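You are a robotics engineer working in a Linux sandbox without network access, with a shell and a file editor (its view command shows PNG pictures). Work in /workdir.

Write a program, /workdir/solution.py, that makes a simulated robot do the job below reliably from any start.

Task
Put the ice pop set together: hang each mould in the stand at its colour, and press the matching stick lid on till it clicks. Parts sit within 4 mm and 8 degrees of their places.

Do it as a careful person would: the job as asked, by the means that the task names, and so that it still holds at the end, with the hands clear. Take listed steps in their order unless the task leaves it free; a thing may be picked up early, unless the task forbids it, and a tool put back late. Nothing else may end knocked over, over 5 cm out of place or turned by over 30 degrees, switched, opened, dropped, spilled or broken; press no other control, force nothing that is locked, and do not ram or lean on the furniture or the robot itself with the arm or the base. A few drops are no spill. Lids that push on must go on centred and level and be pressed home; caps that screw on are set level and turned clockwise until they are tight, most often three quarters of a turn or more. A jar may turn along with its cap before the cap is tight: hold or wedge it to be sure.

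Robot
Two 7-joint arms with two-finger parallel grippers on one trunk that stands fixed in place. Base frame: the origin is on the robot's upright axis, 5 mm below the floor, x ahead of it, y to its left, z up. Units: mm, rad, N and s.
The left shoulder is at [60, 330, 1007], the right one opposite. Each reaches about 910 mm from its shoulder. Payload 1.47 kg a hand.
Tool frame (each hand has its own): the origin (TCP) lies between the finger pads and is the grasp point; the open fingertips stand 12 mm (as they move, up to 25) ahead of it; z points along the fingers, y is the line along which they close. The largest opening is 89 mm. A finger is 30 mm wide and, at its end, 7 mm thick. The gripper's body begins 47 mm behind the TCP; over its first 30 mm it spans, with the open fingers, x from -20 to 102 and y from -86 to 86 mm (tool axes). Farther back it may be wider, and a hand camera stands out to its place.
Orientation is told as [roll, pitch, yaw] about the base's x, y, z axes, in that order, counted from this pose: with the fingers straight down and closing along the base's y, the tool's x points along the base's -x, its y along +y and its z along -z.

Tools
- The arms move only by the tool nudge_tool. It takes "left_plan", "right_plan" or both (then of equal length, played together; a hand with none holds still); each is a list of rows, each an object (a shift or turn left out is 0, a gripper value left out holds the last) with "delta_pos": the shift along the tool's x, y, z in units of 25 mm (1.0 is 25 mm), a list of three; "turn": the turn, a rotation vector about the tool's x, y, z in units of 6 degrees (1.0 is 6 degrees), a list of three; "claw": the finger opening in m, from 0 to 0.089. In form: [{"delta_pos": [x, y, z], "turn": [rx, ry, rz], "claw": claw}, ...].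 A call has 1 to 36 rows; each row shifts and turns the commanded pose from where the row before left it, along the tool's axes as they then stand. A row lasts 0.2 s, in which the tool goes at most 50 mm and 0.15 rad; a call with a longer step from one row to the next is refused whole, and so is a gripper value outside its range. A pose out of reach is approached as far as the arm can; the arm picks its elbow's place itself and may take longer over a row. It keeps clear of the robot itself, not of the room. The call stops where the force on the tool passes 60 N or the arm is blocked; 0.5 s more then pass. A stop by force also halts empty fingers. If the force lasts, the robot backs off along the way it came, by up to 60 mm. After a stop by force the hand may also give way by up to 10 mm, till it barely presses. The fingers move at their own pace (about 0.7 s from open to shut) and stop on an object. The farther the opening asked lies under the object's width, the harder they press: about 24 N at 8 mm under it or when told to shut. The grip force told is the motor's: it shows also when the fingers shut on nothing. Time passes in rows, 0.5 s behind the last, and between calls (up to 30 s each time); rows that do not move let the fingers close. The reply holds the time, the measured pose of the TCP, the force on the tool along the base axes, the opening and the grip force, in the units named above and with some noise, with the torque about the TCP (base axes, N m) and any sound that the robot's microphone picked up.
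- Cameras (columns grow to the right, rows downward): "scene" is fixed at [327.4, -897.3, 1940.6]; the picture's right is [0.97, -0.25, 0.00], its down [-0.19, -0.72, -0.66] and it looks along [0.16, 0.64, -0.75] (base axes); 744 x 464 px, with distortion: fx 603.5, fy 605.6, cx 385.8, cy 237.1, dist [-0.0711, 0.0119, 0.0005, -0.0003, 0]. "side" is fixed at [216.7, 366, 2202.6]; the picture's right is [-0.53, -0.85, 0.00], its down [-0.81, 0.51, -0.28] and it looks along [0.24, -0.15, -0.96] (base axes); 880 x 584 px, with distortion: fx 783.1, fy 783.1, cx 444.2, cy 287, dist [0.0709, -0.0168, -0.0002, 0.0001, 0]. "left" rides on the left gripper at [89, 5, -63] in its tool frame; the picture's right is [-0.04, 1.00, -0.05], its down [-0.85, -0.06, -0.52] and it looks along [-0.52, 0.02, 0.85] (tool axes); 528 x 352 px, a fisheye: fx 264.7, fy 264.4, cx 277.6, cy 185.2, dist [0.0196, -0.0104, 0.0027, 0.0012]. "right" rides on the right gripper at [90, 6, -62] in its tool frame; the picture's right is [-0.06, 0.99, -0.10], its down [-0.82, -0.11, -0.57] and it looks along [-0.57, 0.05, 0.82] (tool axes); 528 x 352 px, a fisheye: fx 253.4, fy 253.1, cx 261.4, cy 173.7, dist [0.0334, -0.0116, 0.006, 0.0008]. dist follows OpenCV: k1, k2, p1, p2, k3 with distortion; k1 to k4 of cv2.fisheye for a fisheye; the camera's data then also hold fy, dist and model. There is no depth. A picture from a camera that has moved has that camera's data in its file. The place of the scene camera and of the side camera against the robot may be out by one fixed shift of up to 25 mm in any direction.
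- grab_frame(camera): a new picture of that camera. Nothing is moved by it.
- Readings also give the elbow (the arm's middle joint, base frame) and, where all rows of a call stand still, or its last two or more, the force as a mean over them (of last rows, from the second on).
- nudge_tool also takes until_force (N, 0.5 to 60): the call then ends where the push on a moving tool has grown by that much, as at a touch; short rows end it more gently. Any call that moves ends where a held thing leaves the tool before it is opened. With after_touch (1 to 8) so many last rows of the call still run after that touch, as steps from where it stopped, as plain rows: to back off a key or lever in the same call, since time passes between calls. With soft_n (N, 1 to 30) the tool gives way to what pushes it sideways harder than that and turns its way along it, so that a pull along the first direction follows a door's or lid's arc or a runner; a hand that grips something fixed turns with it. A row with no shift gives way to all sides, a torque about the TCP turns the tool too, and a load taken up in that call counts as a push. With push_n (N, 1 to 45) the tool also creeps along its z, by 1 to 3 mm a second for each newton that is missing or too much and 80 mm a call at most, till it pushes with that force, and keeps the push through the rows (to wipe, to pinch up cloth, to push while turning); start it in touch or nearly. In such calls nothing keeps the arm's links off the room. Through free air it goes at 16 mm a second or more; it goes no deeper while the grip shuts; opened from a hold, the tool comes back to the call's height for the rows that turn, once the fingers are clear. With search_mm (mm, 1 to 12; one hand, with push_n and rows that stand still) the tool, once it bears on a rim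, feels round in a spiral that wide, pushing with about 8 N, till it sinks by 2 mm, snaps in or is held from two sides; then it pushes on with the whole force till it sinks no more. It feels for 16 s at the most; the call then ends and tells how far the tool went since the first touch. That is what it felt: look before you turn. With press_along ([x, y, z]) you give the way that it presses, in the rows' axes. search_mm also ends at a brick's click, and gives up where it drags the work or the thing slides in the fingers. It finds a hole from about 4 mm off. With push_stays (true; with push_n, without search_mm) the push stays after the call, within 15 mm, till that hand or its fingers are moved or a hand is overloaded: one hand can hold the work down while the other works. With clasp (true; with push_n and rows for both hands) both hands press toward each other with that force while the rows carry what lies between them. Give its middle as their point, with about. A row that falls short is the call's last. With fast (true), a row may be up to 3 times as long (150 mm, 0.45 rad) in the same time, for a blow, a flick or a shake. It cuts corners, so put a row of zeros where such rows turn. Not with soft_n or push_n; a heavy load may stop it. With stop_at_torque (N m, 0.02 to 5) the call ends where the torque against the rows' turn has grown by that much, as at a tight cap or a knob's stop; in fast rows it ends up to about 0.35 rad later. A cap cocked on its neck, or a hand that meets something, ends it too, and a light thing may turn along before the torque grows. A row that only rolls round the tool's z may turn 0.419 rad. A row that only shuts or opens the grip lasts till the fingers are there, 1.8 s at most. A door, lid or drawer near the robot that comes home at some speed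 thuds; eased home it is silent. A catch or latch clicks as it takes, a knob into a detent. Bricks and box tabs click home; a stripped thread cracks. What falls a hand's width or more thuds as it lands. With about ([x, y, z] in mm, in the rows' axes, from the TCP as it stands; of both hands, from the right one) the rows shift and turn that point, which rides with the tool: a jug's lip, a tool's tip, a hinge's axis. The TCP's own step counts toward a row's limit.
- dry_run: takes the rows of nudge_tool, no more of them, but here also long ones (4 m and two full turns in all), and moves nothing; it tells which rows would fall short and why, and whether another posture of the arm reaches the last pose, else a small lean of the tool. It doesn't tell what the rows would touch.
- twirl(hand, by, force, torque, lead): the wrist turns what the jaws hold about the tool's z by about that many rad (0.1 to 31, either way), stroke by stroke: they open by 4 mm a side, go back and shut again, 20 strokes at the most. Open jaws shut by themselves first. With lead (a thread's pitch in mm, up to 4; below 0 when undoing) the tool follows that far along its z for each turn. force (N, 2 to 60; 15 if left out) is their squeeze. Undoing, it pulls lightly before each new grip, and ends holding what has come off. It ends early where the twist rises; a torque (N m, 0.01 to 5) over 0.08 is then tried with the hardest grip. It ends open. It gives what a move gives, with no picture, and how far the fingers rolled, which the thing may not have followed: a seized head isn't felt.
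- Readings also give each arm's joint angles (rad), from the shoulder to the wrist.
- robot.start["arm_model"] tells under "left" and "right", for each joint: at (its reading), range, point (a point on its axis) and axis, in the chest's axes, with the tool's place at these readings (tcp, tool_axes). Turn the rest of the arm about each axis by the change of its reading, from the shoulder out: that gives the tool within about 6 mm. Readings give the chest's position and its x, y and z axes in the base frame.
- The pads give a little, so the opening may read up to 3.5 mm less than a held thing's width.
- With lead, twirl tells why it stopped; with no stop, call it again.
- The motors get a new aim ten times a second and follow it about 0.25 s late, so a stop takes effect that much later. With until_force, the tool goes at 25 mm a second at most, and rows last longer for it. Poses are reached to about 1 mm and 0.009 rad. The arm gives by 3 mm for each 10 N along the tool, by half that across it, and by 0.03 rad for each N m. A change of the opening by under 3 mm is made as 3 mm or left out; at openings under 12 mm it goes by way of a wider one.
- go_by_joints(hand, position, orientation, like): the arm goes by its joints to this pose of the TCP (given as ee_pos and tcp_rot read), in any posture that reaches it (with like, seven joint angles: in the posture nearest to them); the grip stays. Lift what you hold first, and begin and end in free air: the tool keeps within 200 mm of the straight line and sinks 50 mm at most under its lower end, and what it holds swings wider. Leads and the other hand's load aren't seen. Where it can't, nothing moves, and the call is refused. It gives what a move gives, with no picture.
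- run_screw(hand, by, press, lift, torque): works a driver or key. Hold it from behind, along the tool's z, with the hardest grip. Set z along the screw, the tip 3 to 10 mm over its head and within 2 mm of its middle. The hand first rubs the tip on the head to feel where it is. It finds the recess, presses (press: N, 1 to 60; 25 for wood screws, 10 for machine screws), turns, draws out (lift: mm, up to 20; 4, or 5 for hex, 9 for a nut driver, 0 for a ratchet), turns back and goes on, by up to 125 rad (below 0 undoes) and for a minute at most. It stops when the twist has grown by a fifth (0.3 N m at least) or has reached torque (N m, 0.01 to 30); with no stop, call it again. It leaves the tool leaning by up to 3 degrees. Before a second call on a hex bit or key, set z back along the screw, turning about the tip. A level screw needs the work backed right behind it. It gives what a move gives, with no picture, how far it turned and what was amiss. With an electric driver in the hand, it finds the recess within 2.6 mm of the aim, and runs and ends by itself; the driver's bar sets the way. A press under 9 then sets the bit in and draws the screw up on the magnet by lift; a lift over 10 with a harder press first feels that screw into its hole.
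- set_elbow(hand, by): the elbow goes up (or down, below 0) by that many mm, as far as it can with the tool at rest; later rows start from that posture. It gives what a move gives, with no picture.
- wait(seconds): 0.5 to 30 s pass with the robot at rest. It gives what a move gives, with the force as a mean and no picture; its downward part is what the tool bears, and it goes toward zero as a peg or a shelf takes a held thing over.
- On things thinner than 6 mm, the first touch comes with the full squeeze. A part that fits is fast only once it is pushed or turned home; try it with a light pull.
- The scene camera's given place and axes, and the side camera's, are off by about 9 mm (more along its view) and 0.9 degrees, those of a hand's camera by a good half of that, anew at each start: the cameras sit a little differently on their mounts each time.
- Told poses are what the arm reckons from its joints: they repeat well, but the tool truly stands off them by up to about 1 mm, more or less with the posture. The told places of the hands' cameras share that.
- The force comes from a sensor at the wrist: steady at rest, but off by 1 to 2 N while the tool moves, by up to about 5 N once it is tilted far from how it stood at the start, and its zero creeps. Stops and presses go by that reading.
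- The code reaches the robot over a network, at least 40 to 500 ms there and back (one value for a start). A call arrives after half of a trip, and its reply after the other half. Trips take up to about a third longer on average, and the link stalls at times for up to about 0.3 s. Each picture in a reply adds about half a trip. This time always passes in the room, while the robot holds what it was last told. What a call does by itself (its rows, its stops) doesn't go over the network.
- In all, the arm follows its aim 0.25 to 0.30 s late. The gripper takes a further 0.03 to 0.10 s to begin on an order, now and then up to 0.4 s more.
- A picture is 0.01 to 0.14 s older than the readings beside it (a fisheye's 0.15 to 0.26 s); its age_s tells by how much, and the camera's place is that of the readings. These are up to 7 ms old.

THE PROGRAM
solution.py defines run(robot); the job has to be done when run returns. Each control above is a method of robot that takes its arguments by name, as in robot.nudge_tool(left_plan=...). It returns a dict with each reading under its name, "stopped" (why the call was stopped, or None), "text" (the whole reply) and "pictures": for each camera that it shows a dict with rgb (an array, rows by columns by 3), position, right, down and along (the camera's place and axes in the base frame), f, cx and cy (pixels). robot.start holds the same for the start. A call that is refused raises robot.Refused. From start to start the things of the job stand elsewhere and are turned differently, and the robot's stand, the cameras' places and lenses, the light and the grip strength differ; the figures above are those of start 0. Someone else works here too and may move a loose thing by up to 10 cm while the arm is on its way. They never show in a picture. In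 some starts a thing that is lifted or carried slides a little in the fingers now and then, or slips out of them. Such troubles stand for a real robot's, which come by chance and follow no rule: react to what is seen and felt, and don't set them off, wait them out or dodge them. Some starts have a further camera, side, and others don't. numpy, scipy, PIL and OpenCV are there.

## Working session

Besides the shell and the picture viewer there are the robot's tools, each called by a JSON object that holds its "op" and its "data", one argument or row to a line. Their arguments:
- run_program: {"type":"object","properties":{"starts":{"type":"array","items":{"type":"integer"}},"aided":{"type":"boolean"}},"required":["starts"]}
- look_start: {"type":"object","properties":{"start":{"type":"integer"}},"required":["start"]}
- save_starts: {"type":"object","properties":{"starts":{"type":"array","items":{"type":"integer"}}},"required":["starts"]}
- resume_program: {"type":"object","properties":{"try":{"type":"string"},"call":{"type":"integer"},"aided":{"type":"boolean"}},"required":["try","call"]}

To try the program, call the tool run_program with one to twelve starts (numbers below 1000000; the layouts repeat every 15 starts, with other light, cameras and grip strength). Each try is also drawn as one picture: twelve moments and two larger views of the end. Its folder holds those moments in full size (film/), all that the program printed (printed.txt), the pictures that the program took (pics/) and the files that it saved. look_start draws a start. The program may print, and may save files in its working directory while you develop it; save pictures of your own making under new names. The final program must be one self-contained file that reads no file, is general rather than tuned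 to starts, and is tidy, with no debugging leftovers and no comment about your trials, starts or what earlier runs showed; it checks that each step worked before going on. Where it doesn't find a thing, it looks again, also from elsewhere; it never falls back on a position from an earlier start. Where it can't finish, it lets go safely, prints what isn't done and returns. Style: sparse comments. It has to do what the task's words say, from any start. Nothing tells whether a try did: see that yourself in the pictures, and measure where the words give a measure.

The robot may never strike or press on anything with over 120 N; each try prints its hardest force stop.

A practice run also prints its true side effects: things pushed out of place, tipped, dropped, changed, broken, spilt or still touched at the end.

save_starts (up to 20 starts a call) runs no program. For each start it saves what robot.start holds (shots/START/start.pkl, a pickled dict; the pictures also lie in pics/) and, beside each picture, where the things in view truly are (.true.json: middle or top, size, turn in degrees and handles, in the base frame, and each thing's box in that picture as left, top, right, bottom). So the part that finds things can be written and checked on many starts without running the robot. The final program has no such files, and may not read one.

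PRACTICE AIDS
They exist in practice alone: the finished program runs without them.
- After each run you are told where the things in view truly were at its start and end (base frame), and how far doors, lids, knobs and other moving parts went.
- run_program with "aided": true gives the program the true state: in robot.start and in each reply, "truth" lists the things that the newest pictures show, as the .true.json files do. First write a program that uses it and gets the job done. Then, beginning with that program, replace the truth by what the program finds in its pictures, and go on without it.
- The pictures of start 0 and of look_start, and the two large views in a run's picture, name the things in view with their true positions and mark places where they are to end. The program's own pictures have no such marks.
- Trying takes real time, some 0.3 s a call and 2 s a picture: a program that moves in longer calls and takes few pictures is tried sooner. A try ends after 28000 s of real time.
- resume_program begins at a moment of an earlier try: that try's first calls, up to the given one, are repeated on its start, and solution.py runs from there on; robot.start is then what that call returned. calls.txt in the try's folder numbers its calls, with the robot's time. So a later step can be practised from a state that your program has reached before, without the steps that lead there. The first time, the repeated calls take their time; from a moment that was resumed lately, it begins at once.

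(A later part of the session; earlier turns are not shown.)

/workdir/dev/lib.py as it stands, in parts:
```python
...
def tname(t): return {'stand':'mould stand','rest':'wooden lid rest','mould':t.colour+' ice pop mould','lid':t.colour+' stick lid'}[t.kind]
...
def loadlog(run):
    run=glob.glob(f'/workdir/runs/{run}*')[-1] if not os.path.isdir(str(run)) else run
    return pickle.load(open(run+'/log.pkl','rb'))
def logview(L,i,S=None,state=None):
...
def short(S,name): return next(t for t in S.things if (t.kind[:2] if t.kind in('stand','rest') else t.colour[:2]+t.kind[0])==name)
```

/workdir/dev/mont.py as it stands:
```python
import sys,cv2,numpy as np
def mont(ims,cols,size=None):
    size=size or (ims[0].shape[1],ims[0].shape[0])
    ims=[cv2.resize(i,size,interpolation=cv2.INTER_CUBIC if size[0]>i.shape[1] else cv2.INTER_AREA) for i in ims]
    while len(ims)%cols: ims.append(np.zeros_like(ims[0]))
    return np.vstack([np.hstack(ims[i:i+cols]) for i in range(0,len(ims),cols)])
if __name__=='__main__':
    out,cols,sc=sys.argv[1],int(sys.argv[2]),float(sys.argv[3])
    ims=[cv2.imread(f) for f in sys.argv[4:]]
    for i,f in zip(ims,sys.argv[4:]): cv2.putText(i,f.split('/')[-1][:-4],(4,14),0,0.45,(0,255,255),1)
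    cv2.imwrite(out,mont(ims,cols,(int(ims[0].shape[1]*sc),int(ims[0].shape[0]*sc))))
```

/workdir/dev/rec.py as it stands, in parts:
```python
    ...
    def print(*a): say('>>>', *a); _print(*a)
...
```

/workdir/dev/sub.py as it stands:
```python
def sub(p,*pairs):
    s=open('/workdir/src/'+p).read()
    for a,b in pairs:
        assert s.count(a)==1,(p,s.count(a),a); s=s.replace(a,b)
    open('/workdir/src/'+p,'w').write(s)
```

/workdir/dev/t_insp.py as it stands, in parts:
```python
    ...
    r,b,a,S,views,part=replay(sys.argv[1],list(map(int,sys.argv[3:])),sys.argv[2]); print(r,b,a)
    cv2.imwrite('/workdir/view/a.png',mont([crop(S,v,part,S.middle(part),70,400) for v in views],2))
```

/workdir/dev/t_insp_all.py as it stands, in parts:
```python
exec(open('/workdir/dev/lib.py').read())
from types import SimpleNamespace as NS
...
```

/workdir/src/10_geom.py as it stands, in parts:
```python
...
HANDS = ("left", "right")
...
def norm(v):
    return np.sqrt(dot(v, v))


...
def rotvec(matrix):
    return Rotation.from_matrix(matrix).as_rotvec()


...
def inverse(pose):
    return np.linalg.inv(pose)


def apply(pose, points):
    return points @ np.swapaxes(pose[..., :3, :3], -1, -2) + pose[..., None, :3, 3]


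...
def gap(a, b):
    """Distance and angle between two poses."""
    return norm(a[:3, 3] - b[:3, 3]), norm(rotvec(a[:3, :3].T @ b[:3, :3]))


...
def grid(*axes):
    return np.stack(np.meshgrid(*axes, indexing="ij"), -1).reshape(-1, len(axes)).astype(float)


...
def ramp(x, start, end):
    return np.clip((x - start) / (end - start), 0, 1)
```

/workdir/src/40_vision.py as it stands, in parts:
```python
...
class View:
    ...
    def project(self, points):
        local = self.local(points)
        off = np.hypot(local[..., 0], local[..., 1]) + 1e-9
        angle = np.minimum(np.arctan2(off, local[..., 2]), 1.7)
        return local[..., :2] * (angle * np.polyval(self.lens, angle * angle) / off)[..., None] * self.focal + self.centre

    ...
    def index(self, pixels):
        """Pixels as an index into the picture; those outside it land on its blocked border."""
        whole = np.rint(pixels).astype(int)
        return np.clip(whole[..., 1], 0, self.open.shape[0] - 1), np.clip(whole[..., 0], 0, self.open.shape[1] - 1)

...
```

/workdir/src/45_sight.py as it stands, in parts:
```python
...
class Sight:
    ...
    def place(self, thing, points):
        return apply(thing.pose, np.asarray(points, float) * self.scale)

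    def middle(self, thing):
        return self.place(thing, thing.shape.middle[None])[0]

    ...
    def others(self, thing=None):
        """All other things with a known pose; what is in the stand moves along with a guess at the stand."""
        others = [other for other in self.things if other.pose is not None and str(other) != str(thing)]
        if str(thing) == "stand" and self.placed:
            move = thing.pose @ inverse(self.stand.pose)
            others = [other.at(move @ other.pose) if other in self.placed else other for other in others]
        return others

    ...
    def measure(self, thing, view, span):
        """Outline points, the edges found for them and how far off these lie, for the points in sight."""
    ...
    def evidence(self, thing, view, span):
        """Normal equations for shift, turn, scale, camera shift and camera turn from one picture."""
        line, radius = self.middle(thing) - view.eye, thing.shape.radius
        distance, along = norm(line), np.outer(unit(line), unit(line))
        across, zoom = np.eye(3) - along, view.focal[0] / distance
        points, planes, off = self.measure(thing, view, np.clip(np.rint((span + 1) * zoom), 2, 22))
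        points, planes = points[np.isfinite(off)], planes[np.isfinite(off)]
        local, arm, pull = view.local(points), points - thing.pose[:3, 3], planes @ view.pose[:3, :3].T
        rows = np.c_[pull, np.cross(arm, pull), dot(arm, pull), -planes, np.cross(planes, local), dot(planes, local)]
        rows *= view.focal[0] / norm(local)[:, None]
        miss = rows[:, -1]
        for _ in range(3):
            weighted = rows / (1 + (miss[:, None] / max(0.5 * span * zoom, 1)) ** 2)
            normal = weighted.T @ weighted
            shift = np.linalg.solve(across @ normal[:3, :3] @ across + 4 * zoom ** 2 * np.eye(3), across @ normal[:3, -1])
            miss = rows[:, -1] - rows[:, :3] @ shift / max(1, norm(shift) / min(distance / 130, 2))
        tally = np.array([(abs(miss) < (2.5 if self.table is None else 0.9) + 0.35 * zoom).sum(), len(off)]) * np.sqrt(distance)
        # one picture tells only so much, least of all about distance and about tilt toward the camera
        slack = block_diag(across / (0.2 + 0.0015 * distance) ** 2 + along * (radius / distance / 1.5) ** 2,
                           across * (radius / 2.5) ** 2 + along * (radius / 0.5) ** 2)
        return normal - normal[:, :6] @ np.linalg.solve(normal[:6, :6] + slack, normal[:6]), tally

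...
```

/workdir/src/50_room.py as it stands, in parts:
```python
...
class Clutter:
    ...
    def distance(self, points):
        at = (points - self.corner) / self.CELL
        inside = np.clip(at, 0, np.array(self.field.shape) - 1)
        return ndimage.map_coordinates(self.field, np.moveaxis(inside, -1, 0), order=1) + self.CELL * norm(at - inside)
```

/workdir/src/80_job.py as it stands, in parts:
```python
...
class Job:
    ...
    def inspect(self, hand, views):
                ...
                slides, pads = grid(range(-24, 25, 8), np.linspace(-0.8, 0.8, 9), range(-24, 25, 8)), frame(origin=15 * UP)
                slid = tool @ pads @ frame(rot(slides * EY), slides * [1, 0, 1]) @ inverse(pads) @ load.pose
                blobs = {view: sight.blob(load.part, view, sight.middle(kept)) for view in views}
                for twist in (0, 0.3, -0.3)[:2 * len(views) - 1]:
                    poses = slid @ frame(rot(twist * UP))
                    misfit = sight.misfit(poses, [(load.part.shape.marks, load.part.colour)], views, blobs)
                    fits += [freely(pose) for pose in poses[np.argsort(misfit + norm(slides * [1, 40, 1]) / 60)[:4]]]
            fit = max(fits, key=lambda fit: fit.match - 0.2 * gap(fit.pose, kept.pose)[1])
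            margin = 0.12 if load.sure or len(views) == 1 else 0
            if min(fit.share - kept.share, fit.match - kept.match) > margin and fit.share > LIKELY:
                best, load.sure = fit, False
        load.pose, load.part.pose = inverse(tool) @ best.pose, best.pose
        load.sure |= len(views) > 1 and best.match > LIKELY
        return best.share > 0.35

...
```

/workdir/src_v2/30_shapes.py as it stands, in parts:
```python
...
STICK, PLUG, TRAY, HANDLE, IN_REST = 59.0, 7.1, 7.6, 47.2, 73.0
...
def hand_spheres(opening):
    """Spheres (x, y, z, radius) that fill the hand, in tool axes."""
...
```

```bash
cd /workdir && cat > /tmp/an.py <<'EOF'
import pickle,glob,numpy as np
np.set_printoptions(precision=1,suppress=True,linewidth=200)
O=sum((pickle.load(open(f,'rb')) for f in glob.glob('/tmp/rl_a?.pkl')),[])
def e(x,o): return max(np.linalg.norm(x[:3]),abs(x[4]), abs(x[3]) if o['tilt']<20 else 0)
E=np.array([e(o['err'],o) for o in O]); print(len(O),np.percentile(E,[50,90,95,99]))
for o in O:
    if e(o['err'],o)>3.5:
        f=o['fits']; b=min(f,key=lambda x:e(x['err'],o)); m=max(f[1:] or f,key=lambda x:x['match'])
        s=lambda x:f"{x['match']:.2f}/{x['share']:.2f} "+','.join(f"{h/(n+1):.2f}({n/1000:.1f})" for h,n in x['tally'])+f" e{e(x['err'],o):.1f}"
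        print(o['run'][1:3]+o['run'][9:],o['pic'],o['hand'][0],o['name'][:2]+o['name'].split()[1][0],int(o['sure']),int(o['r']),len(f),'| kept',s(f[0]),'| top',s(m),'| best',f"{b['match']:.2f} e{e(b['err'],o):.1f}")
EOF
python3 /tmp/an.py
```

```text
658 [1.4 2.8 3.7 8.6]
11113 121 l grl 1 1 2 | kept 0.59/0.71 0.92(0.9),0.38(0.5) e3.6 | top 0.67/0.81 0.97(0.9),0.42(0.5) e2.7 | best 0.67 e2.7
11113 144 r grl 0 1 14 | kept 0.52/0.56 0.00(1.1),0.79(2.7) e6.5 | top 0.52/0.56 0.97(1.0),0.42(2.6) e2.2 | best 0.50 e2.0
11113 266 l pil 1 1 2 | kept 0.57/0.71 1.00(0.5),0.51(0.7) e3.8 | top 0.66/0.78 0.91(0.5),0.72(0.8) e1.8 | best 0.66 e1.8
11113 438 l grl 0 1 2 | kept 0.51/0.61 0.90(0.5),0.63(1.0) e2.8 | top 0.61/0.72 0.95(0.5),0.59(1.0) e5.4 | best 0.51 e2.8
11119 58 l orl 1 1 1 | kept 0.83/0.90 0.90(1.9),0.93(1.2) e3.5 | top 0.83/0.90 0.90(1.9),0.93(1.2) e3.5 | best 0.83 e3.5
11119 62 l orl 1 1 2 | kept 0.53/0.64 0.49(1.0),0.91(0.4) e3.6 | top 0.63/0.75 0.69(1.0),1.00(0.4) e2.6 | best 0.63 e2.6
11119 68 l orl 1 1 2 | kept 0.65/0.77 0.67(1.0),0.95(0.4) e3.9 | top 0.69/0.82 0.77(1.0),0.96(0.4) e4.1 | best 0.65 e3.9
11119 72 l orl 1 1 2 | kept 0.56/0.70 0.66(0.9),1.00(0.3) e3.7 | top 0.59/0.74 0.69(0.9),0.93(0.3) e4.0 | best 0.56 e3.7
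11119 78 l orl 1 1 2 | kept 0.56/0.69 0.72(0.9),0.73(0.3) e3.6 | top 0.62/0.77 0.76(0.9),0.85(0.3) e3.6 | best 0.56 e3.6
11119 96 l orl 1 1 2 | kept 0.66/0.84 0.85(0.7),0.87(0.3) e3.8 | top 0.65/0.83 0.86(0.7),0.87(0.3) e3.7 | best 0.65 e3.7
11119 102 l orl 1 1 1 | kept 0.75/0.94 0.95(0.6),1.00(0.4) e3.8 | top 0.75/0.94 0.95(0.6),1.00(0.4) e3.8 | best 0.75 e3.8
11119 104 l orl 1 1 2 | kept 0.67/0.80 0.87(0.9),0.73(0.5) e4.6 | top 0.66/0.79 0.88(0.9),0.67(0.5) e4.2 | best 0.66 e4.2
11119 106 l orl 0 1 2 | kept 0.76/0.83 0.91(1.7),0.76(1.2) e3.8 | top 0.79/0.86 0.89(1.7),0.79(1.2) e3.6 | best 0.79 e3.6
11119 108 l orl 1 1 1 | kept 0.74/0.92 0.91(0.7),1.00(0.4) e3.8 | top 0.74/0.92 0.91(0.7),1.00(0.4) e3.8 | best 0.74 e3.8
11119 110 l orl 1 1 2 | kept 0.70/0.83 0.90(0.9),0.78(0.5) e4.6 | top 0.69/0.82 0.83(0.9),0.70(0.5) e3.9 | best 0.69 e3.9
11119 158 l orl 1 1 2 | kept 0.57/0.79 0.80(0.3),0.82(0.4) e4.2 | top 0.64/0.87 1.00(0.3),0.91(0.4) e2.6 | best 0.64 e2.6
11119 181 r orl 0 1 2 | kept 0.72/0.85 0.84(0.6),0.89(0.8) e3.4 | top 0.78/0.92 0.95(0.6),0.90(0.8) e8.6 | best 0.72 e3.4
11119 188 l orl 1 1 2 | kept 0.62/0.81 0.95(0.5),0.71(0.4) e4.8 | top 0.66/0.86 0.97(0.5),0.71(0.4) e3.6 | best 0.66 e3.6
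18314 71 r pul 0 1 14 | kept 0.60/0.65 0.00(0.9),0.84(3.0) e8.4 | top 0.50/0.54 0.95(0.8),0.37(3.0) e0.2 | best 0.50 e0.2
18314 74 l pul 1 0 14 | kept 0.11/0.17 0.14(0.3),0.15(1.4) e8.7 | top 0.33/0.41 0.08(0.3),0.34(1.4) e7.7 | best 0.26 e7.4
18314 76 l pul 0 0 14 | kept 0.11/0.17 0.15(0.3),0.16(1.3) e8.2 | top 0.33/0.42 0.08(0.3),0.38(1.4) e7.1 | best 0.27 e7.0
18314 78 l pul 0 0 14 | kept 0.15/0.21 0.15(0.3),0.20(1.4) e8.1 | top 0.32/0.40 0.12(0.3),0.36(1.4) e7.4 | best 0.30 e7.3
18314 80 l pul 0 0 14 | kept 0.16/0.23 0.17(0.3),0.19(1.4) e8.8 | top 0.36/0.43 0.13(0.3),0.38(1.4) e8.0 | best 0.36 e8.0
18314 82 l pul 0 1 2 | kept 0.31/0.37 0.14(0.5),0.35(2.3) e7.8 | top 0.70/0.79 0.19(0.5),0.73(2.3) e7.3 | best 0.70 e7.3
18321 35 l grm 0 1 2 | kept 0.75/0.82 0.65(1.2),0.97(1.6) e1.4 | top 0.76/0.83 0.66(1.2),0.93(1.7) e5.0 | best 0.75 e1.4
18321 37 l grm 0 1 2 | kept 0.79/0.86 0.69(1.2),0.97(1.7) e4.7 | top 0.80/0.88 0.70(1.2),0.98(1.7) e4.3 | best 0.80 e4.3
18321 39 l grm 0 1 2 | kept 0.77/0.84 0.72(1.2),0.90(1.7) e4.7 | top 0.80/0.87 0.84(1.2),0.91(1.7) e4.1 | best 0.80 e4.1
18321 41 l grm 0 1 2 | kept 0.82/0.89 0.85(1.2),0.94(1.7) e4.0 | top 0.77/0.85 0.81(1.2),0.91(1.7) e4.5 | best 0.82 e4.0
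16114 246 l grl 0 1 14 | kept 0.62/0.67 0.60(2.8),0.75(1.1) e1.5 | top 0.68/0.72 0.75(2.8),0.70(1.1) e17.9 | best 0.62 e1.5
17309 74 r grl 1 1 1 | kept 0.80/0.96 0.96(0.5),1.00(0.8) e3.8 | top 0.80/0.96 0.96(0.5),1.00(0.8) e3.8 | best 0.80 e3.8
10110 31 l pum 1 1 14 | kept 0.43/0.48 0.42(1.2),0.56(1.6) e1.8 | top 0.59/0.66 0.43(1.2),0.72(1.6) e6.8 | best 0.43 e1.8
10110 33 l pum 1 1 14 | kept 0.53/0.59 0.40(1.2),0.72(1.7) e5.9 | top 0.58/0.64 0.47(1.2),0.78(1.7) e3.7 | best 0.53 e2.5
10110 66 r pul 1 1 14 | kept 0.61/0.66 0.91(1.1),0.56(2.4) e0.9 | top 0.75/0.81 0.70(1.1),0.81(2.5) e16.1 | best 0.61 e0.9
10110 68 r pul 1 1 2 | kept 0.67/0.72 0.47(1.1),0.82(2.4) e15.3 | top 0.64/0.69 0.64(1.1),0.70(2.4) e14.5 | best 0.64 e14.5
11114 47 l orm 1 1 2 | kept 0.67/0.75 0.62(1.6),0.86(1.1) e6.0 | top 0.71/0.79 0.80(1.6),0.98(1.1) e1.1 | best 0.71 e1.1
11117 40 l pum 1 1 14 | kept 0.62/0.68 0.56(1.7),0.76(1.3) e3.7 | top 0.64/0.70 0.53(1.7),0.86(1.3) e1.8 | best 0.64 e1.8
16119 151 l grl 0 1 14 | kept 0.33/0.38 0.90(0.6),0.30(1.7) e4.0 | top 0.55/0.62 0.46(0.9),0.68(1.5) e9.7 | best 0.48 e1.9
16119 153 l grl 1 1 14 | kept 0.50/0.56 0.52(1.0),0.56(1.5) e9.3 | top 0.60/0.67 0.63(1.0),0.68(1.5) e2.7 | best 0.56 e2.7
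16119 157 l grl 1 1 2 | kept 0.65/0.82 0.89(0.5),0.77(0.6) e3.8 | top 0.63/0.79 0.89(0.5),0.73(0.6) e2.8 | best 0.63 e2.8
18315 27 l orm 1 1 2 | kept 0.76/0.84 0.95(1.4),0.77(1.3) e3.7 | top 0.60/0.66 0.53(1.4),0.99(1.3) e2.4 | best 0.60 e2.4
```

```bash
cd /workdir && export OMP_NUM_THREADS=1 && cat > /tmp/ov.py <<'EOF'
exec(open('/workdir/dev/lib.py').read())
O=sum((pickle.load(open(f,'rb')) for f in glob.glob('/tmp/rl_a?.pkl')),[])
def e(x,o): return max(np.linalg.norm(x[:3]),abs(x[4]), abs(x[3]) if o['tilt']<20 else 0)
ims=[];px=360;mm=70
for run,pic in (('018_start314',71),('011_start113',144),('016_start114',246),('010_start110',66)):
    o=next(o for o in O if o['run']==run and o['pic']==pic); L=loadlog(run); S,v=logview(L,pic); views=[v,logview(L,pic+1,S)[1]]
    t=next(t for t in S.things if str(t)==o['name']); t.pose=min(o['fits'],key=lambda x:e(x['err'],o))['pose']
    print(run,S.scale,[np.r_[x[:3,3],np.degrees(rotvec(x[:3,:3]))] for x in S.offsets.values()], L['pics'][pic]['truth'][tname(t)], inverse(views[HANDS.index(o['hand'])].tool)@t.pose)
    for v in views:
        c=S.middle(t); u=v.project(c); k=px/2/(mm*v.focal[0]/norm(c-v.eye)); M=np.array([[k,0,px/2-k*u[0]],[0,k,px/2-k*u[1]]])
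        im=np.clip(v.rgb[...,::-1]*1.15,0,255).astype(np.uint8); im[~v.open,0]=120; im=cv2.warpAffine(im,M,(px,px))
        d=norm(c-v.eye); pts,_,off=S.measure(t,v,np.clip(np.rint(3*v.focal[0]/d),2,22))
        for q,oo in zip(v.project(pts),off): cv2.circle(im,tuple(np.rint(M@np.r_[q,1]).astype(int)),1,(0,255,0) if oo<1+.35*v.focal[0]/d else (0,255,255) if np.isfinite(oo) else (0,0,255),-1)
        ims.append(im)
cv2.imwrite('view/a.png',mont(ims,4))
EOF
python3 /tmp/ov.py
```

```text
018_start314 0.9121779106406604 [array([-1.57,  7.57,  1.15,  0.35,  0.38, -0.07]), array([-2.4 ,  4.75,  3.39, -0.57, -0.33,  0.29])] {'name': 'purple stick lid', 'centre': [615.0, 60.0, 907.0], 'size': [33.0, 55.0, 98.0], 'yaw': -108.0, 'tilt': 33, 'foot_top_z': [853.0, 962.0]} [[-0.35 -0.01 -0.94  1.03]
 [-0.02  1.   -0.   -0.37]
 [ 0.94  0.02 -0.35 15.64]
 [ 0.    0.    0.    1.  ]]
011_start113 0.994656612759775 [array([-1.56,  4.15,  1.58,  0.25,  0.14, -0.42]), array([ 0.66,  1.29, -1.61, -0.08, -0.07,  0.1 ])] {'name': 'green stick lid', 'centre': [520.0, 65.0, 903.0], 'size': [36.0, 61.0, 107.0], 'yaw': -88.0, 'tilt': 58, 'foot_top_z': [849.0, 958.0]} [[-0.    0.03  1.    0.26]
 [-0.05  1.   -0.03 -0.55]
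 [-1.   -0.05 -0.   11.58]
 [ 0.    0.    0.    1.  ]]
016_start114 0.9265109788064321 [array([ 1.06, -3.46,  5.38, -0.35,  0.26,  0.29]), array([-0.35, -0.33,  8.53,  0.04, -0.28, -0.21])] {'name': 'green stick lid', 'centre': [721.0, 1.0, 904.0], 'size': [33.0, 56.0, 100.0], 'yaw': -146.0, 'tilt': 0, 'foot_top_z': [855.0, 954.0]} [[-0.63  0.   -0.77 13.1 ]
 [ 0.    1.   -0.   -0.06]
 [ 0.77 -0.   -0.63 43.33]
 [ 0.    0.    0.    1.  ]]
010_start110 0.980908128324314 [array([ 1.08, -2.24, -7.39,  0.03,  0.24,  0.18]), array([-5.77,  6.26, -3.16, -0.18, -0.09,  0.31])] {'name': 'purple stick lid', 'centre': [754.0, -214.0, 922.0], 'size': [36.0, 60.0, 106.0], 'yaw': 129.0, 'tilt': 0, 'foot_top_z': [869.0, 974.0]} [[-0.76 -0.   -0.65 17.61]
 [-0.    1.    0.    0.04]
 [ 0.65  0.   -0.76 35.74]
 [ 0.    0.    0.    1.  ]]
```

View /workdir/view/a.png

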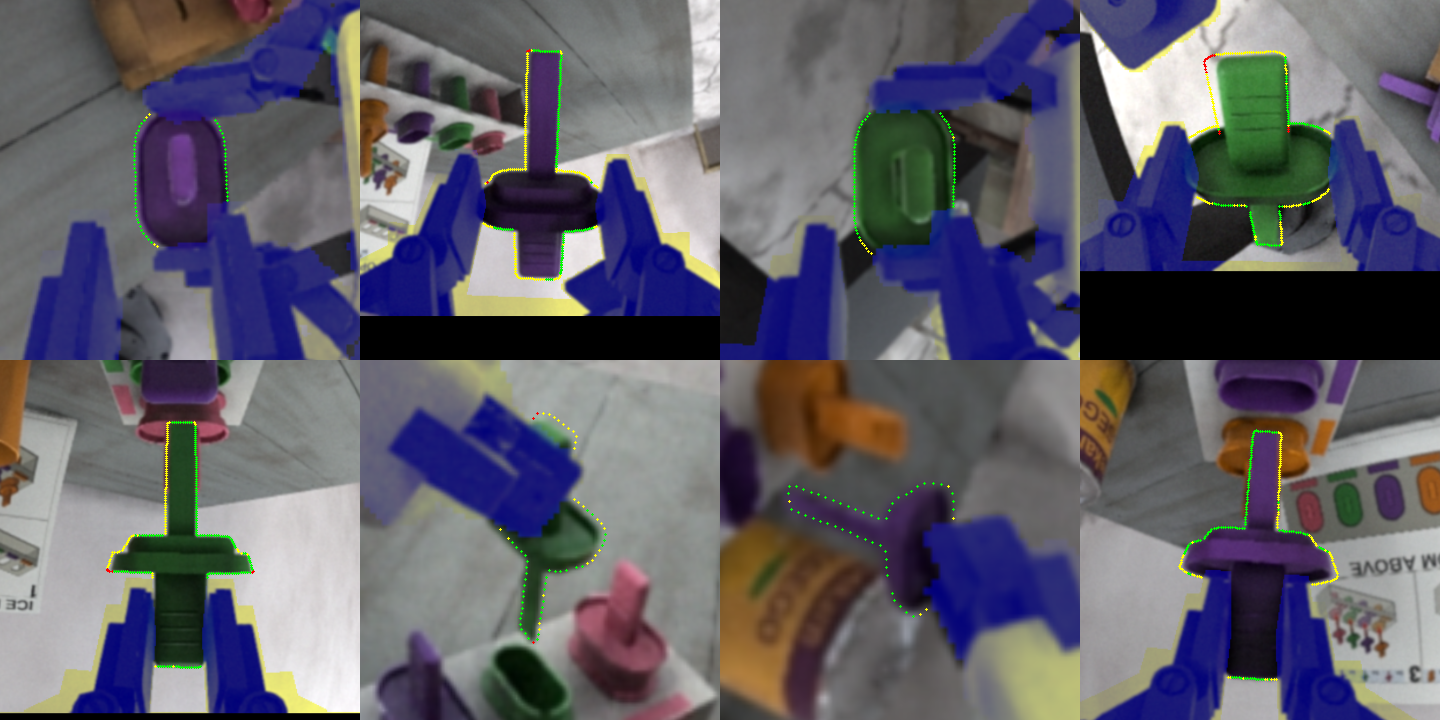

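```bash
cd /workdir && export OMP_NUM_THREADS=1 && cp -r src src_v3 && cd dev && python3 - <<'EOF'
from sub import sub
sub('45_sight.py',("""        tally = np.array([(abs(miss) < (2.5 if self.table is None else 0.9) + 0.35 * zoom).sum(), len(off)]) * np.sqrt(distance)
""","""        leeway = (2.5 if self.table is None else 0.9) + 0.35 * zoom + ramp(distance, 180, 120)
        tally = np.array([(abs(miss) < leeway).sum(), len(off)]) * np.sqrt(distance)
"""))
EOF
cd .. && rm /tmp/rl_a?.pkl && time timeout 560 python3 dev/t_insp_all.py /tmp/rl_aa.pkl $(cat /tmp/rl) && python3 /tmp/an.py | grep -v '^11119'
```

```text
658 [1.3 2.7 3.7 8.3]
10110 31 l pum 1 1 14 | kept 0.44/0.49 0.43(1.2),0.56(1.6) e1.8 | top 0.62/0.68 0.44(1.2),0.72(1.6) e6.8 | best 0.44 e1.8
10110 33 l pum 1 1 14 | kept 0.54/0.60 0.43(1.2),0.72(1.7) e5.9 | top 0.59/0.65 0.54(1.2),0.78(1.7) e3.7 | best 0.54 e2.5
10110 68 r pul 1 1 2 | kept 0.72/0.78 0.47(1.1),0.90(2.4) e15.3 | top 0.75/0.81 0.64(1.1),0.90(2.4) e14.5 | best 0.75 e14.5
10110 70 r pul 1 1 2 | kept 0.66/0.76 0.29(0.3),0.88(1.4) e14.9 | top 0.66/0.77 0.65(0.3),0.81(1.4) e13.2 | best 0.66 e13.2
11113 121 l grl 1 1 2 | kept 0.60/0.72 0.93(0.9),0.38(0.5) e3.6 | top 0.67/0.81 0.97(0.9),0.42(0.5) e2.7 | best 0.67 e2.7
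11113 266 l pil 1 1 2 | kept 0.57/0.71 1.00(0.5),0.51(0.7) e3.8 | top 0.66/0.78 0.91(0.5),0.72(0.8) e1.8 | best 0.66 e1.8
11113 438 l grl 0 1 2 | kept 0.51/0.61 0.90(0.5),0.63(1.0) e2.8 | top 0.62/0.73 0.98(0.5),0.59(1.0) e5.4 | best 0.51 e2.8
11114 47 l orm 1 1 2 | kept 0.72/0.79 0.68(1.6),0.86(1.1) e6.0 | top 0.79/0.87 0.94(1.6),0.98(1.1) e1.1 | best 0.79 e1.1
11117 40 l pum 1 1 2 | kept 0.66/0.73 0.64(1.7),0.76(1.3) e3.7 | top 0.36/0.40 0.15(1.7),0.78(1.3) e6.5 | best 0.66 e3.7
16119 153 l grl 1 1 14 | kept 0.51/0.58 0.56(1.0),0.56(1.5) e9.3 | top 0.63/0.70 0.75(1.0),0.68(1.5) e2.7 | best 0.60 e2.7
16119 157 l grl 1 1 2 | kept 0.66/0.83 0.89(0.5),0.77(0.6) e3.8 | top 0.63/0.80 0.92(0.5),0.73(0.6) e2.8 | best 0.63 e2.8
17309 74 r grl 1 1 1 | kept 0.80/0.96 0.96(0.5),1.00(0.8) e3.8 | top 0.80/0.96 0.96(0.5),1.00(0.8) e3.8 | best 0.80 e3.8
18314 71 r pul 0 1 2 | kept 0.65/0.70 0.00(0.9),0.91(3.0) e8.4 | top 0.58/0.62 0.95(0.8),0.68(3.0) e0.3 | best 0.58 e0.3
18314 74 l pul 1 0 14 | kept 0.11/0.17 0.18(0.3),0.15(1.4) e8.7 | top 0.33/0.41 0.12(0.3),0.34(1.4) e7.7 | best 0.26 e7.4
18314 76 l pul 0 0 14 | kept 0.11/0.17 0.18(0.3),0.16(1.3) e8.2 | top 0.33/0.42 0.12(0.3),0.38(1.4) e7.1 | best 0.28 e7.0
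18314 78 l pul 0 0 14 | kept 0.15/0.21 0.19(0.3),0.20(1.4) e8.1 | top 0.32/0.40 0.12(0.3),0.36(1.4) e7.4 | best 0.30 e7.3
18314 80 l pul 0 0 14 | kept 0.16/0.23 0.22(0.3),0.19(1.4) e8.8 | top 0.37/0.44 0.13(0.3),0.38(1.4) e8.0 | best 0.37 e8.0
18314 82 l pul 0 1 2 | kept 0.38/0.44 0.19(0.5),0.44(2.3) e7.8 | top 0.84/0.93 0.24(0.5),0.96(2.3) e7.3 | best 0.84 e7.3
18315 27 l orm 1 1 2 | kept 0.76/0.84 0.95(1.4),0.77(1.3) e3.7 | top 0.61/0.67 0.56(1.4),0.99(1.3) e2.4 | best 0.61 e2.4
18317 168 l pum 0 1 2 | kept 0.58/0.62 0.89(2.7),0.29(1.7) e2.2 | top 0.68/0.72 0.87(2.8),0.51(1.8) e4.2 | best 0.58 e2.2
18321 35 l grm 0 1 2 | kept 0.77/0.85 0.68(1.2),0.97(1.6) e1.4 | top 0.78/0.85 0.71(1.2),0.93(1.7) e5.0 | best 0.77 e1.4
18321 37 l grm 0 1 2 | kept 0.81/0.88 0.73(1.2),0.97(1.7) e4.7 | top 0.82/0.90 0.81(1.2),0.98(1.7) e4.3 | best 0.82 e4.3
18321 39 l grm 0 1 2 | kept 0.79/0.87 0.85(1.2),0.90(1.7) e4.7 | top 0.81/0.89 0.87(1.2),0.91(1.7) e4.1 | best 0.81 e4.1
18321 41 l grm 0 1 2 | kept 0.83/0.90 0.94(1.2),0.94(1.7) e4.0 | top 0.79/0.86 0.86(1.2),0.91(1.7) e4.5 | best 0.83 e4.0
18321 82 r orm 1 1 2 | kept 0.77/0.84 0.67(0.8),0.94(2.1) e5.0 | top 0.82/0.89 0.73(0.8),0.94(2.0) e3.0 | best 0.82 e3.0
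real	2m17.809s
user	2m15.323s
sys	0m0.936s
```

```bash
cd /workdir && export OMP_NUM_THREADS=1 && cd dev && python3 - <<'EOF'
from sub import sub
sub('45_sight.py',("""        leeway = (2.5 if self.table is None else 0.9) + 0.35 * zoom + ramp(distance, 180, 120)
        tally = np.array([(abs(miss) < leeway).sum(), len(off)]) * np.sqrt(distance)
""","""        close = ramp(distance, 180, 120)
        leeway = (2.5 if self.table is None else 0.9) + 0.35 * zoom + close
        tally = np.array([(abs(miss) < leeway).sum(), len(off)]) * np.sqrt(distance) * (1 - 0.4 * close)
"""))
EOF
cd .. && rm /tmp/rl_a?.pkl && timeout 560 python3 dev/t_insp_all.py /tmp/rl_aa.pkl $(cat /tmp/rl) && python3 /tmp/an.py | grep -v '^11119' | cut -c1-16 | tr '\n' ';'; cat > /tmp/an2.py <<'EOF'
exec(open('/tmp/an.py').read().split('for o in O:\n')[0])
for sure in (0,1):
  for margin in (-0.05,0,0.02,0.04,0.08,0.12,0.2):
    es=[]
    for o in O:
        f=o['fits']
        if o['sure']!=sure or len(f)<2: continue
        m=max(f[1:],key=lambda x:x['match']); k=f[0]
        es.append(e((m if min(m['match']-k['match'],m['share']-k['share'])>margin and m['share']>.52 else k)['err'],o))
    es=np.array(es); print(sure,margin,len(es),es.mean().round(2),(es>3).sum(),(es>4.5).sum())
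EOF
python3 /tmp/an2.py
```

```text
658 [1.3 2.7 3.6;10110 31 l pum 1;10110 33 l pum 1;10110 68 r pul 1;10110 70 r pul 1;11113 121 l grl ;11113 266 l pil ;11113 438 l grl ;11114 47 l orm 1;11117 40 l pum 1;16119 153 l grl ;16119 157 l grl ;17309 74 r grl 1;18314 74 l pul 1;18314 76 l pul 0;18314 78 l pul 0;18314 80 l pul 0;18314 82 l pul 0;18314 101 l grl ;18315 27 l orm 1;18321 35 l grm 0;18321 37 l grm 0;18321 39 l grm 0;18321 41 l grm 0;18321 82 r orm 1;658 [1.3 2.7 3.6 8.3]
0 -0.05 117 2.16 17 9
0 0 117 2.04 16 8
0 0.02 117 2.04 15 9
0 0.04 117 2.04 15 9
0 0.08 117 2.07 16 9
0 0.12 117 2.06 16 8
0 0.2 117 2.13 20 8
1 -0.05 168 2.27 25 8
1 0 168 2.22 25 9
1 0.02 168 2.14 22 8
1 0.04 168 2.06 21 7
1 0.08 168 2.09 23 11
1 0.12 168 2.15 26 12
1 0.2 168 2.1 28 11
```

```bash
cd /workdir && export OMP_NUM_THREADS=1 && cd dev && python3 - <<'EOF'
from sub import sub
sub('80_job.py',("margin = 0.12 if load.sure or len(views) == 1 else 0\n","margin = 0.12 if load.sure or len(views) == 1 else 0.03\n"))
EOF
cd .. && python3 dev/v.py 018_start312 2 1.2 55 56 57 58; grep -E "orange lid|rest" runs/018_start312/log.txt | cut -c1-150; cat src/30_shapes.py
```

```text
[76 p22 t131]      rest [ 712.4 -115.5  768.9] tilt 0 m0.92 err[ 0.4 -1.5  0.9 -0.5  0.1]
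[76 p22 t131]      orange lid [ 713.6 -144.8  804.3] tilt 0 m0.73 err[-0.4 -0.8  0.3  1.7  0. ]
[201 p57 t331] FIND orange lid [ 713.1 -144.3  804.8] tilt 1 m0.68 err[-0.9 -0.3  0.8  0.5  1.4]
[201 p57 t331] locate orange lid [ 713.4 -144.2  804.5] tilt 0 m0.70 err[-0.6 -0.2  0.5  0.8  0. ]
[201 p57 t331] ROUTE orange lid 2.0 [('left', 'E40', 'goal')]
[206 p58 t342] confirm orange lid True 0.86 [-0.   1.5 -0.1 -0.  -0.  -0.4] err[-2.1 -0.4  0.5  0.4  0. ]
[209 p58 t345] >>> Setback: the fingers met something on their way to the orange lid.
[220 p61 t365] FIND orange lid [ 713.4 -144.8  804.6] tilt 0 m0.69 err[-0.6 -0.8  0.6  1.1  0.4]
[220 p61 t365] locate orange lid [ 713.5 -144.8  804.5] tilt 0 m0.71 err[-0.5 -0.8  0.5  1.2  0. ]
[220 p61 t365] ROUTE orange lid 2.6 [('left', 'E40', 'goal')]
[225 p62 t376] confirm orange lid True 0.85 [ 0.1  1.4 -0.  -0.   0.  -1. ] err[-1.9 -0.9  0.5  0.2  0. ]
[228 p62 t379] >>> Setback: the fingers met something on their way to the orange lid.
[377 p94 t624] locate orange lid [ 713.5 -144.8  804.4] tilt 0 m0.76 err[-0.5 -0.8  0.4  1.3  0. ]
[377 p94 t624] ROUTE orange lid 2.8 [('left', 'E40', 'goal')]
[382 p95 t636] confirm orange lid True 0.83 [ 1.   0.6 -0.  -0.  -0.  -0.7] err[-1.3  0.2  0.4  0.6  0. ]
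[428 p105 t707] seated orange lid True 0.96 [-0.6  0.1  0.2  0.6  0.8 -0.3]
# ---------------------------------------------------------------- shapes
# Sizes are nominal; the size of the set at hand is measured as one common factor.

RIM, COLLAR, COLLAR_TOP = 86.25, 68.3, 71.3
STICK, PLUG, TRAY, HANDLE, IN_REST = 59.0, 7.1, 7.6, 47.2, 73.0
PLATE = np.array([123.5, 46.35, 76.2])
SLOTS = 56.55 * np.array([-1.5, -0.5, 0.5, 1.5])
HOLE, LABEL, LABEL_Y = (14.1, 26.15), (20.35, 5.15), -39.3


def oval(half, z, corners=7):
    """Outline of an oval with straight sides along y, anticlockwise."""
    t = np.linspace(0, np.pi, 2 * corners - 1)
    end = np.c_[half[0] * np.cos(t), half[1] - half[0] + half[0] * np.sin(t)]
    return np.c_[np.r_[end, -end], np.full(2 * len(t), z)]


def rectangle(half, z):
    return np.array([[1, -1, 1], [1, 1, 1], [-1, 1, 1], [-1, -1, 1]]) * [half[0], half[1], z]


class Solid:
    """A box, or an oval that tapers, between two heights."""

    def __init__(self, low, high, half, top=None, at=(0, 0)):
        self.low, self.high, self.round, self.at = low, high, top is not None, np.array([*at, 0.0])
        self.half, self.top = np.array(half, float), np.array(top if self.round else half, float)
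        outline = oval if self.round else rectangle
        self.corners = np.r_[outline(self.half, low), outline(self.top, high)] + self.at
        self.wire = np.r_[self.corners, self.skin(40)]

    def distance(self, points):
        z = points[..., 2]
        half = self.half + (self.top - self.half) * ramp(z, self.low, self.high)[..., None]
        radius = half[..., 0] * self.round
        q = abs(points[..., :2] - self.at[:2]) - half + radius[..., None]
        side = norm(np.maximum(q, 0)) + np.minimum(np.maximum(q[..., 0], q[..., 1]), 0) - radius
        end = np.maximum(self.low - z, z - self.high)
        return np.hypot(np.maximum(side, 0), np.maximum(end, 0)) + np.minimum(np.maximum(side, end), 0)

    def hides(self, points, eye):
        x, y = self.top + 0.5 - np.array([0, 0.15 * self.top[0] * self.round])
        bounds = np.array([[-x, -y, self.low], [x, y, self.high]]) + self.at
        crossings = (bounds[:, None] - eye) / (points - eye + 1e-9)
        enters, leaves = crossings.min(0).max(1), crossings.max(0).min(1)
        return (enters < leaves) & (enters < 0.998) & (leaves > 0)

    def skin(self, spacing):
        low, high = np.split(self.corners, 2)
        rings = np.linspace(low, high, 2 + int((self.high - self.low) / spacing))
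        return np.concatenate([along_outline(ring, spacing)[0] for ring in rings])


def along_outline(corners, spacing, measure=None):
    """Evenly spaced points and their tangents on a closed polygon, and where on its sides they lie."""
    measure = corners if measure is None else measure
    lengths = norm(np.roll(measure, -1, 0) - measure) + 1e-9
    ends = np.cumsum(lengths)
    count = max(4, int(ends[-1] / spacing))
    at = (np.arange(count) + 0.5) * ends[-1] / count
    side = np.searchsorted(ends, at)
    t = (1 - (ends[side] - at) / lengths[side])[:, None]
    step = np.roll(corners, -1, 0)[side] - corners[side]
    return corners[side] + step * t, unit(step), measure[side] * (1 - t) + np.roll(measure, -1, 0)[side] * t


class Shape:
    def __init__(self, spacing, *solids):
        self.solids = solids
        self.skin = np.concatenate([solid.skin(spacing) for solid in solids])
        self.middle = np.array([0, 0, (self.skin[:, 2].min() + self.skin[:, 2].max()) / 2])
        self.radius = norm(self.skin - self.middle).max()
        self.marks = self.skin[:1]
        while len(self.marks) < 64:
            self.marks = np.r_[self.marks, [self.skin[cdist(self.skin, self.marks).min(1).argmax()]]]
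        self.heart = self.marks.mean(0) * UP

    def distance(self, points):
        return np.min([solid.distance(points) for solid in self.solids], 0)


SHAPES = {
    "mould": Shape(11, Solid(0.7, RIM, (10.85, 23.1), (13.8, 26.1)),
                   Solid(COLLAR, COLLAR_TOP, (17.45, 29.75), (17.45, 29.75))),
    "lid": Shape(8, Solid(-STICK, -PLUG, (1.6, 6.5), (1.6, 6.5)), Solid(-PLUG, 0, (8.9, 20.8), (12.4, 25)),
                 Solid(0, TRAY, (16.2, 28.2), (18.2, 30.5)), Solid(2, HANDLE, (3.8, 11.5), (3.8, 11.5))),
    "stand": Shape(15, Solid(72, PLATE[2], PLATE[:2]), Solid(0, 4, PLATE[:2]),
                   Solid(52, 72, (PLATE[0], 2), at=(0, 2 - PLATE[1])),
                   *(Solid(4, 72, (2, PLATE[1]), at=(s * (PLATE[0] - 2), 0)) for s in (1, -1))),
    "rest": Shape(15, Solid(0, 8, (118.2, 46.4)), Solid(57.5, 65.7, (118.2, 31)),
                  *(Solid(8, 57.5, (5, 31), at=(s * 113.2, 0)) for s in (1, -1))),
}


def tip_ahead(opening):
    """How far the fingertips stand ahead of the TCP."""
    return np.sqrt(55 ** 2 - (opening / 2 - 9) ** 2) - 30


def hand_spheres(opening):
    """Spheres (x, y, z, radius) that fill the hand, in tool axes."""
    y, tip = opening / 2, tip_ahead(opening)
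    link = np.arcsin((y - 9) / 55) + 0.42
    knee = np.array([0, 35 + 50 * np.sin(link), 50 * np.cos(link) - 91, 8])
    outer = np.array([0, y + 26, tip - 61, 9])
    finger = np.r_[grid([-11.5, -4, 4, 11.5], [y + 3.5], tip - np.array([3.5, 10, 17, 25, 33]), [3.5]),
                   grid([-14, 14], [y + 1, y + 6], [tip - 1], [1]),
                   grid([-4, 4], [y + 7], tip - np.array([15, 25, 35]), [6.5]),
                   grid([-7, 7], [y + 11], [tip - 46], [9]),
                   [[0, y + 18, tip - 53, 9], outer, knee]]
    body = np.r_[grid([0], [-30, 0, 30], [-68], [22]), grid([-14, 14], [-44, -15, 15, 44], [-55], [8]),
                 grid([0], [-22, 22], [-95], [30]), grid([0], [-12, 12], [-130], [36]),
                 grid([0], [0], [-165, -205, -245], [44]), grid([-46], [-8, 8], [-90, -110], [14]),
                 [[0, -42, -165, 14], [92, 5, -82, 23], [70, 3, -102, 9], [50, 2, -116, 9]]]
    return np.r_[finger, finger * [1, -1, 1, 1], body]


class Thing:
    """A part of the set, the stand or the rest, with its pose as last seen.

    base: its height above the table where it is known to stand level.
    share: how much of its outline in sight lay on edges; match: the same, but low where little was in sight."""

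    def __init__(self, kind, colour, pose=None):
        self.kind, self.colour, self.pose = kind, colour, pose
        self.shape = SHAPES[kind]
        self.base = 0 if kind in ("stand", "rest") else None
        self.match = self.share = 0.0
        self.order = COLOURS

    def at(self, pose):
        twin = Thing(self.kind, self.colour, pose)
        twin.order = self.order
        return twin

    def __str__(self):
        return self.kind if self.kind in ("stand", "rest") else f"{self.colour} {self.kind}"
```

View /workdir/view/a.png

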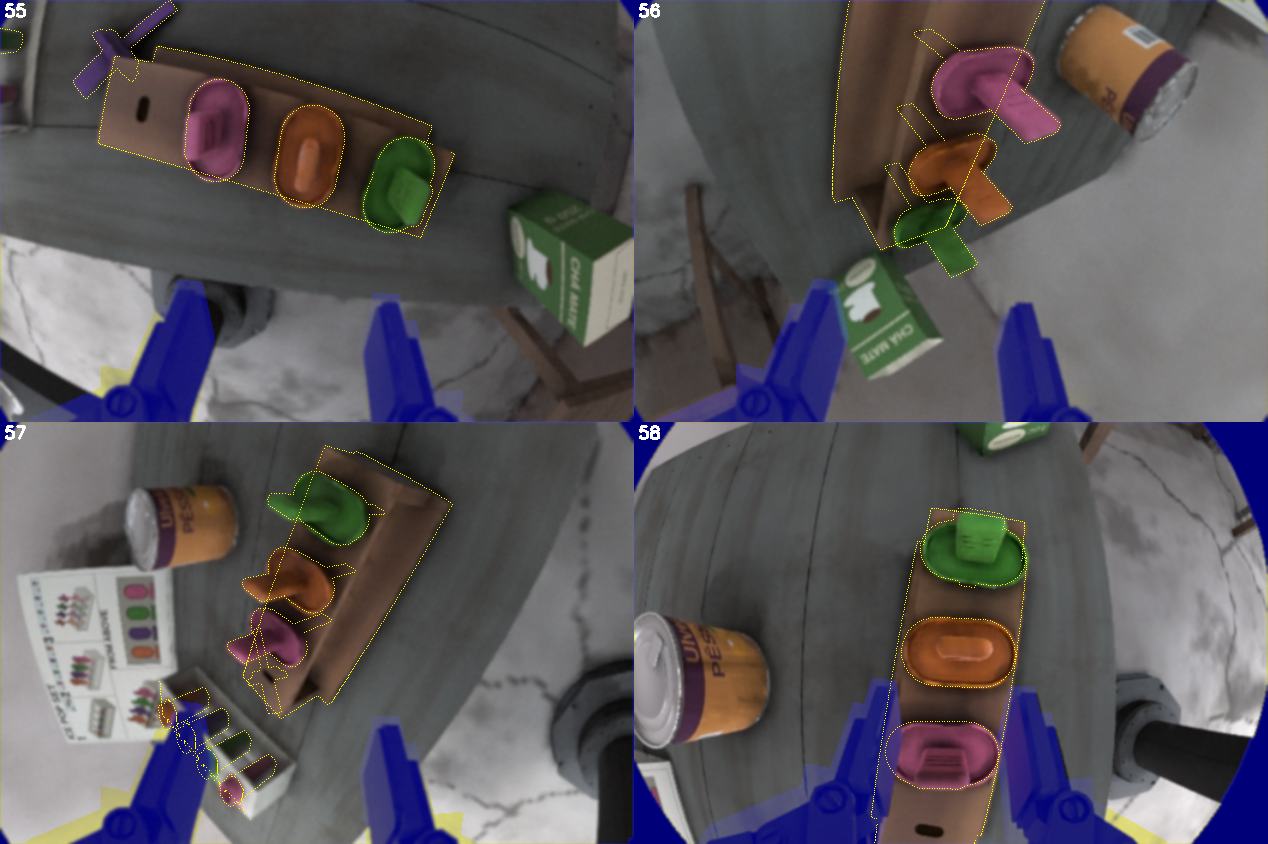

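```bash
cd /workdir && export OMP_NUM_THREADS=1 && cat > /tmp/st.py <<'EOF'
exec(open('/workdir/dev/lib.py').read())
for run,pic,calls,name in (('018_start312',58,(207,208),'pil'),('018_start312',62,(226,227),'pil'),('018_start306',52,(191,192),None)):
    L=loadlog(run); S,v=logview(L,pic); M=dict(L['moves'])
    a,b=(M[c]['left'] for c in calls); print(run,'went',gap(a[0],b[0])[0],'force',b[2],'open',b[3],'tcp above table',b[0][2,3]-S.table, b[1])
    sp=hand_spheres(b[3])
    for t in S.others():
        d=S.distance(t,apply(b[0],sp[:,:3]))-sp[:,3]
        if d.min()<12:
            print('  ',t,d.min().round(1),sp[d.argmin()])
    print('   table',(apply(b[0],sp[:,:3])[:,2]-sp[:,3]).min()-S.table, sp[(apply(b[0],sp[:,:3])[:,2]-sp[:,3]).argmin()])
    if name: print(apply(inverse(b[0]),S.place(short(S,name),grid([-3.8,3.8],[-8,8],[HANDLE]))))
EOF
python3 /tmp/st.py
```

```text
018_start312 went 9.284395510748093 force [0.5 0.3 0.1] open 42.3 tcp above table 140.89333942396195 [ 3.07 -1.5  -1.64  0.96 -1.07  0.97 -0.66]
   orange lid 11.5 [ 14.   -22.15  22.64   1.  ]
   table 113.538291792893 [-14.    22.15  22.64   1.  ]
[[-27.84 -15.3   -3.  ]
 [-27.21   1.43  -2.47]
 [-33.95 -14.91  -8.09]
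 [-33.32   1.83  -7.55]]
018_start312 went 5.056678751908253 force [ 0.8  0.1 -0.2] open 42.3 tcp above table 144.29333942396192 [ 3.06 -1.51 -1.61  0.97 -1.1   0.99 -0.65]
   table 116.94205130778096 [-14.    22.15  22.64   1.  ]
[[-28.68 -15.75   0.69]
 [-28.     0.98   1.27]
 [-34.79 -15.33  -4.4 ]
 [-34.1    1.4   -3.82]]
018_start306 went 3.410278580996062 force [-0.4 -0.1 -0.2] open 64.1 tcp above table 66.98172697153325 [-0.1   0.89  0.15  1.26 -0.01  0.88 -0.76]
   table 44.938122260310024 [-14.   -38.05  18.94   1.  ]
```

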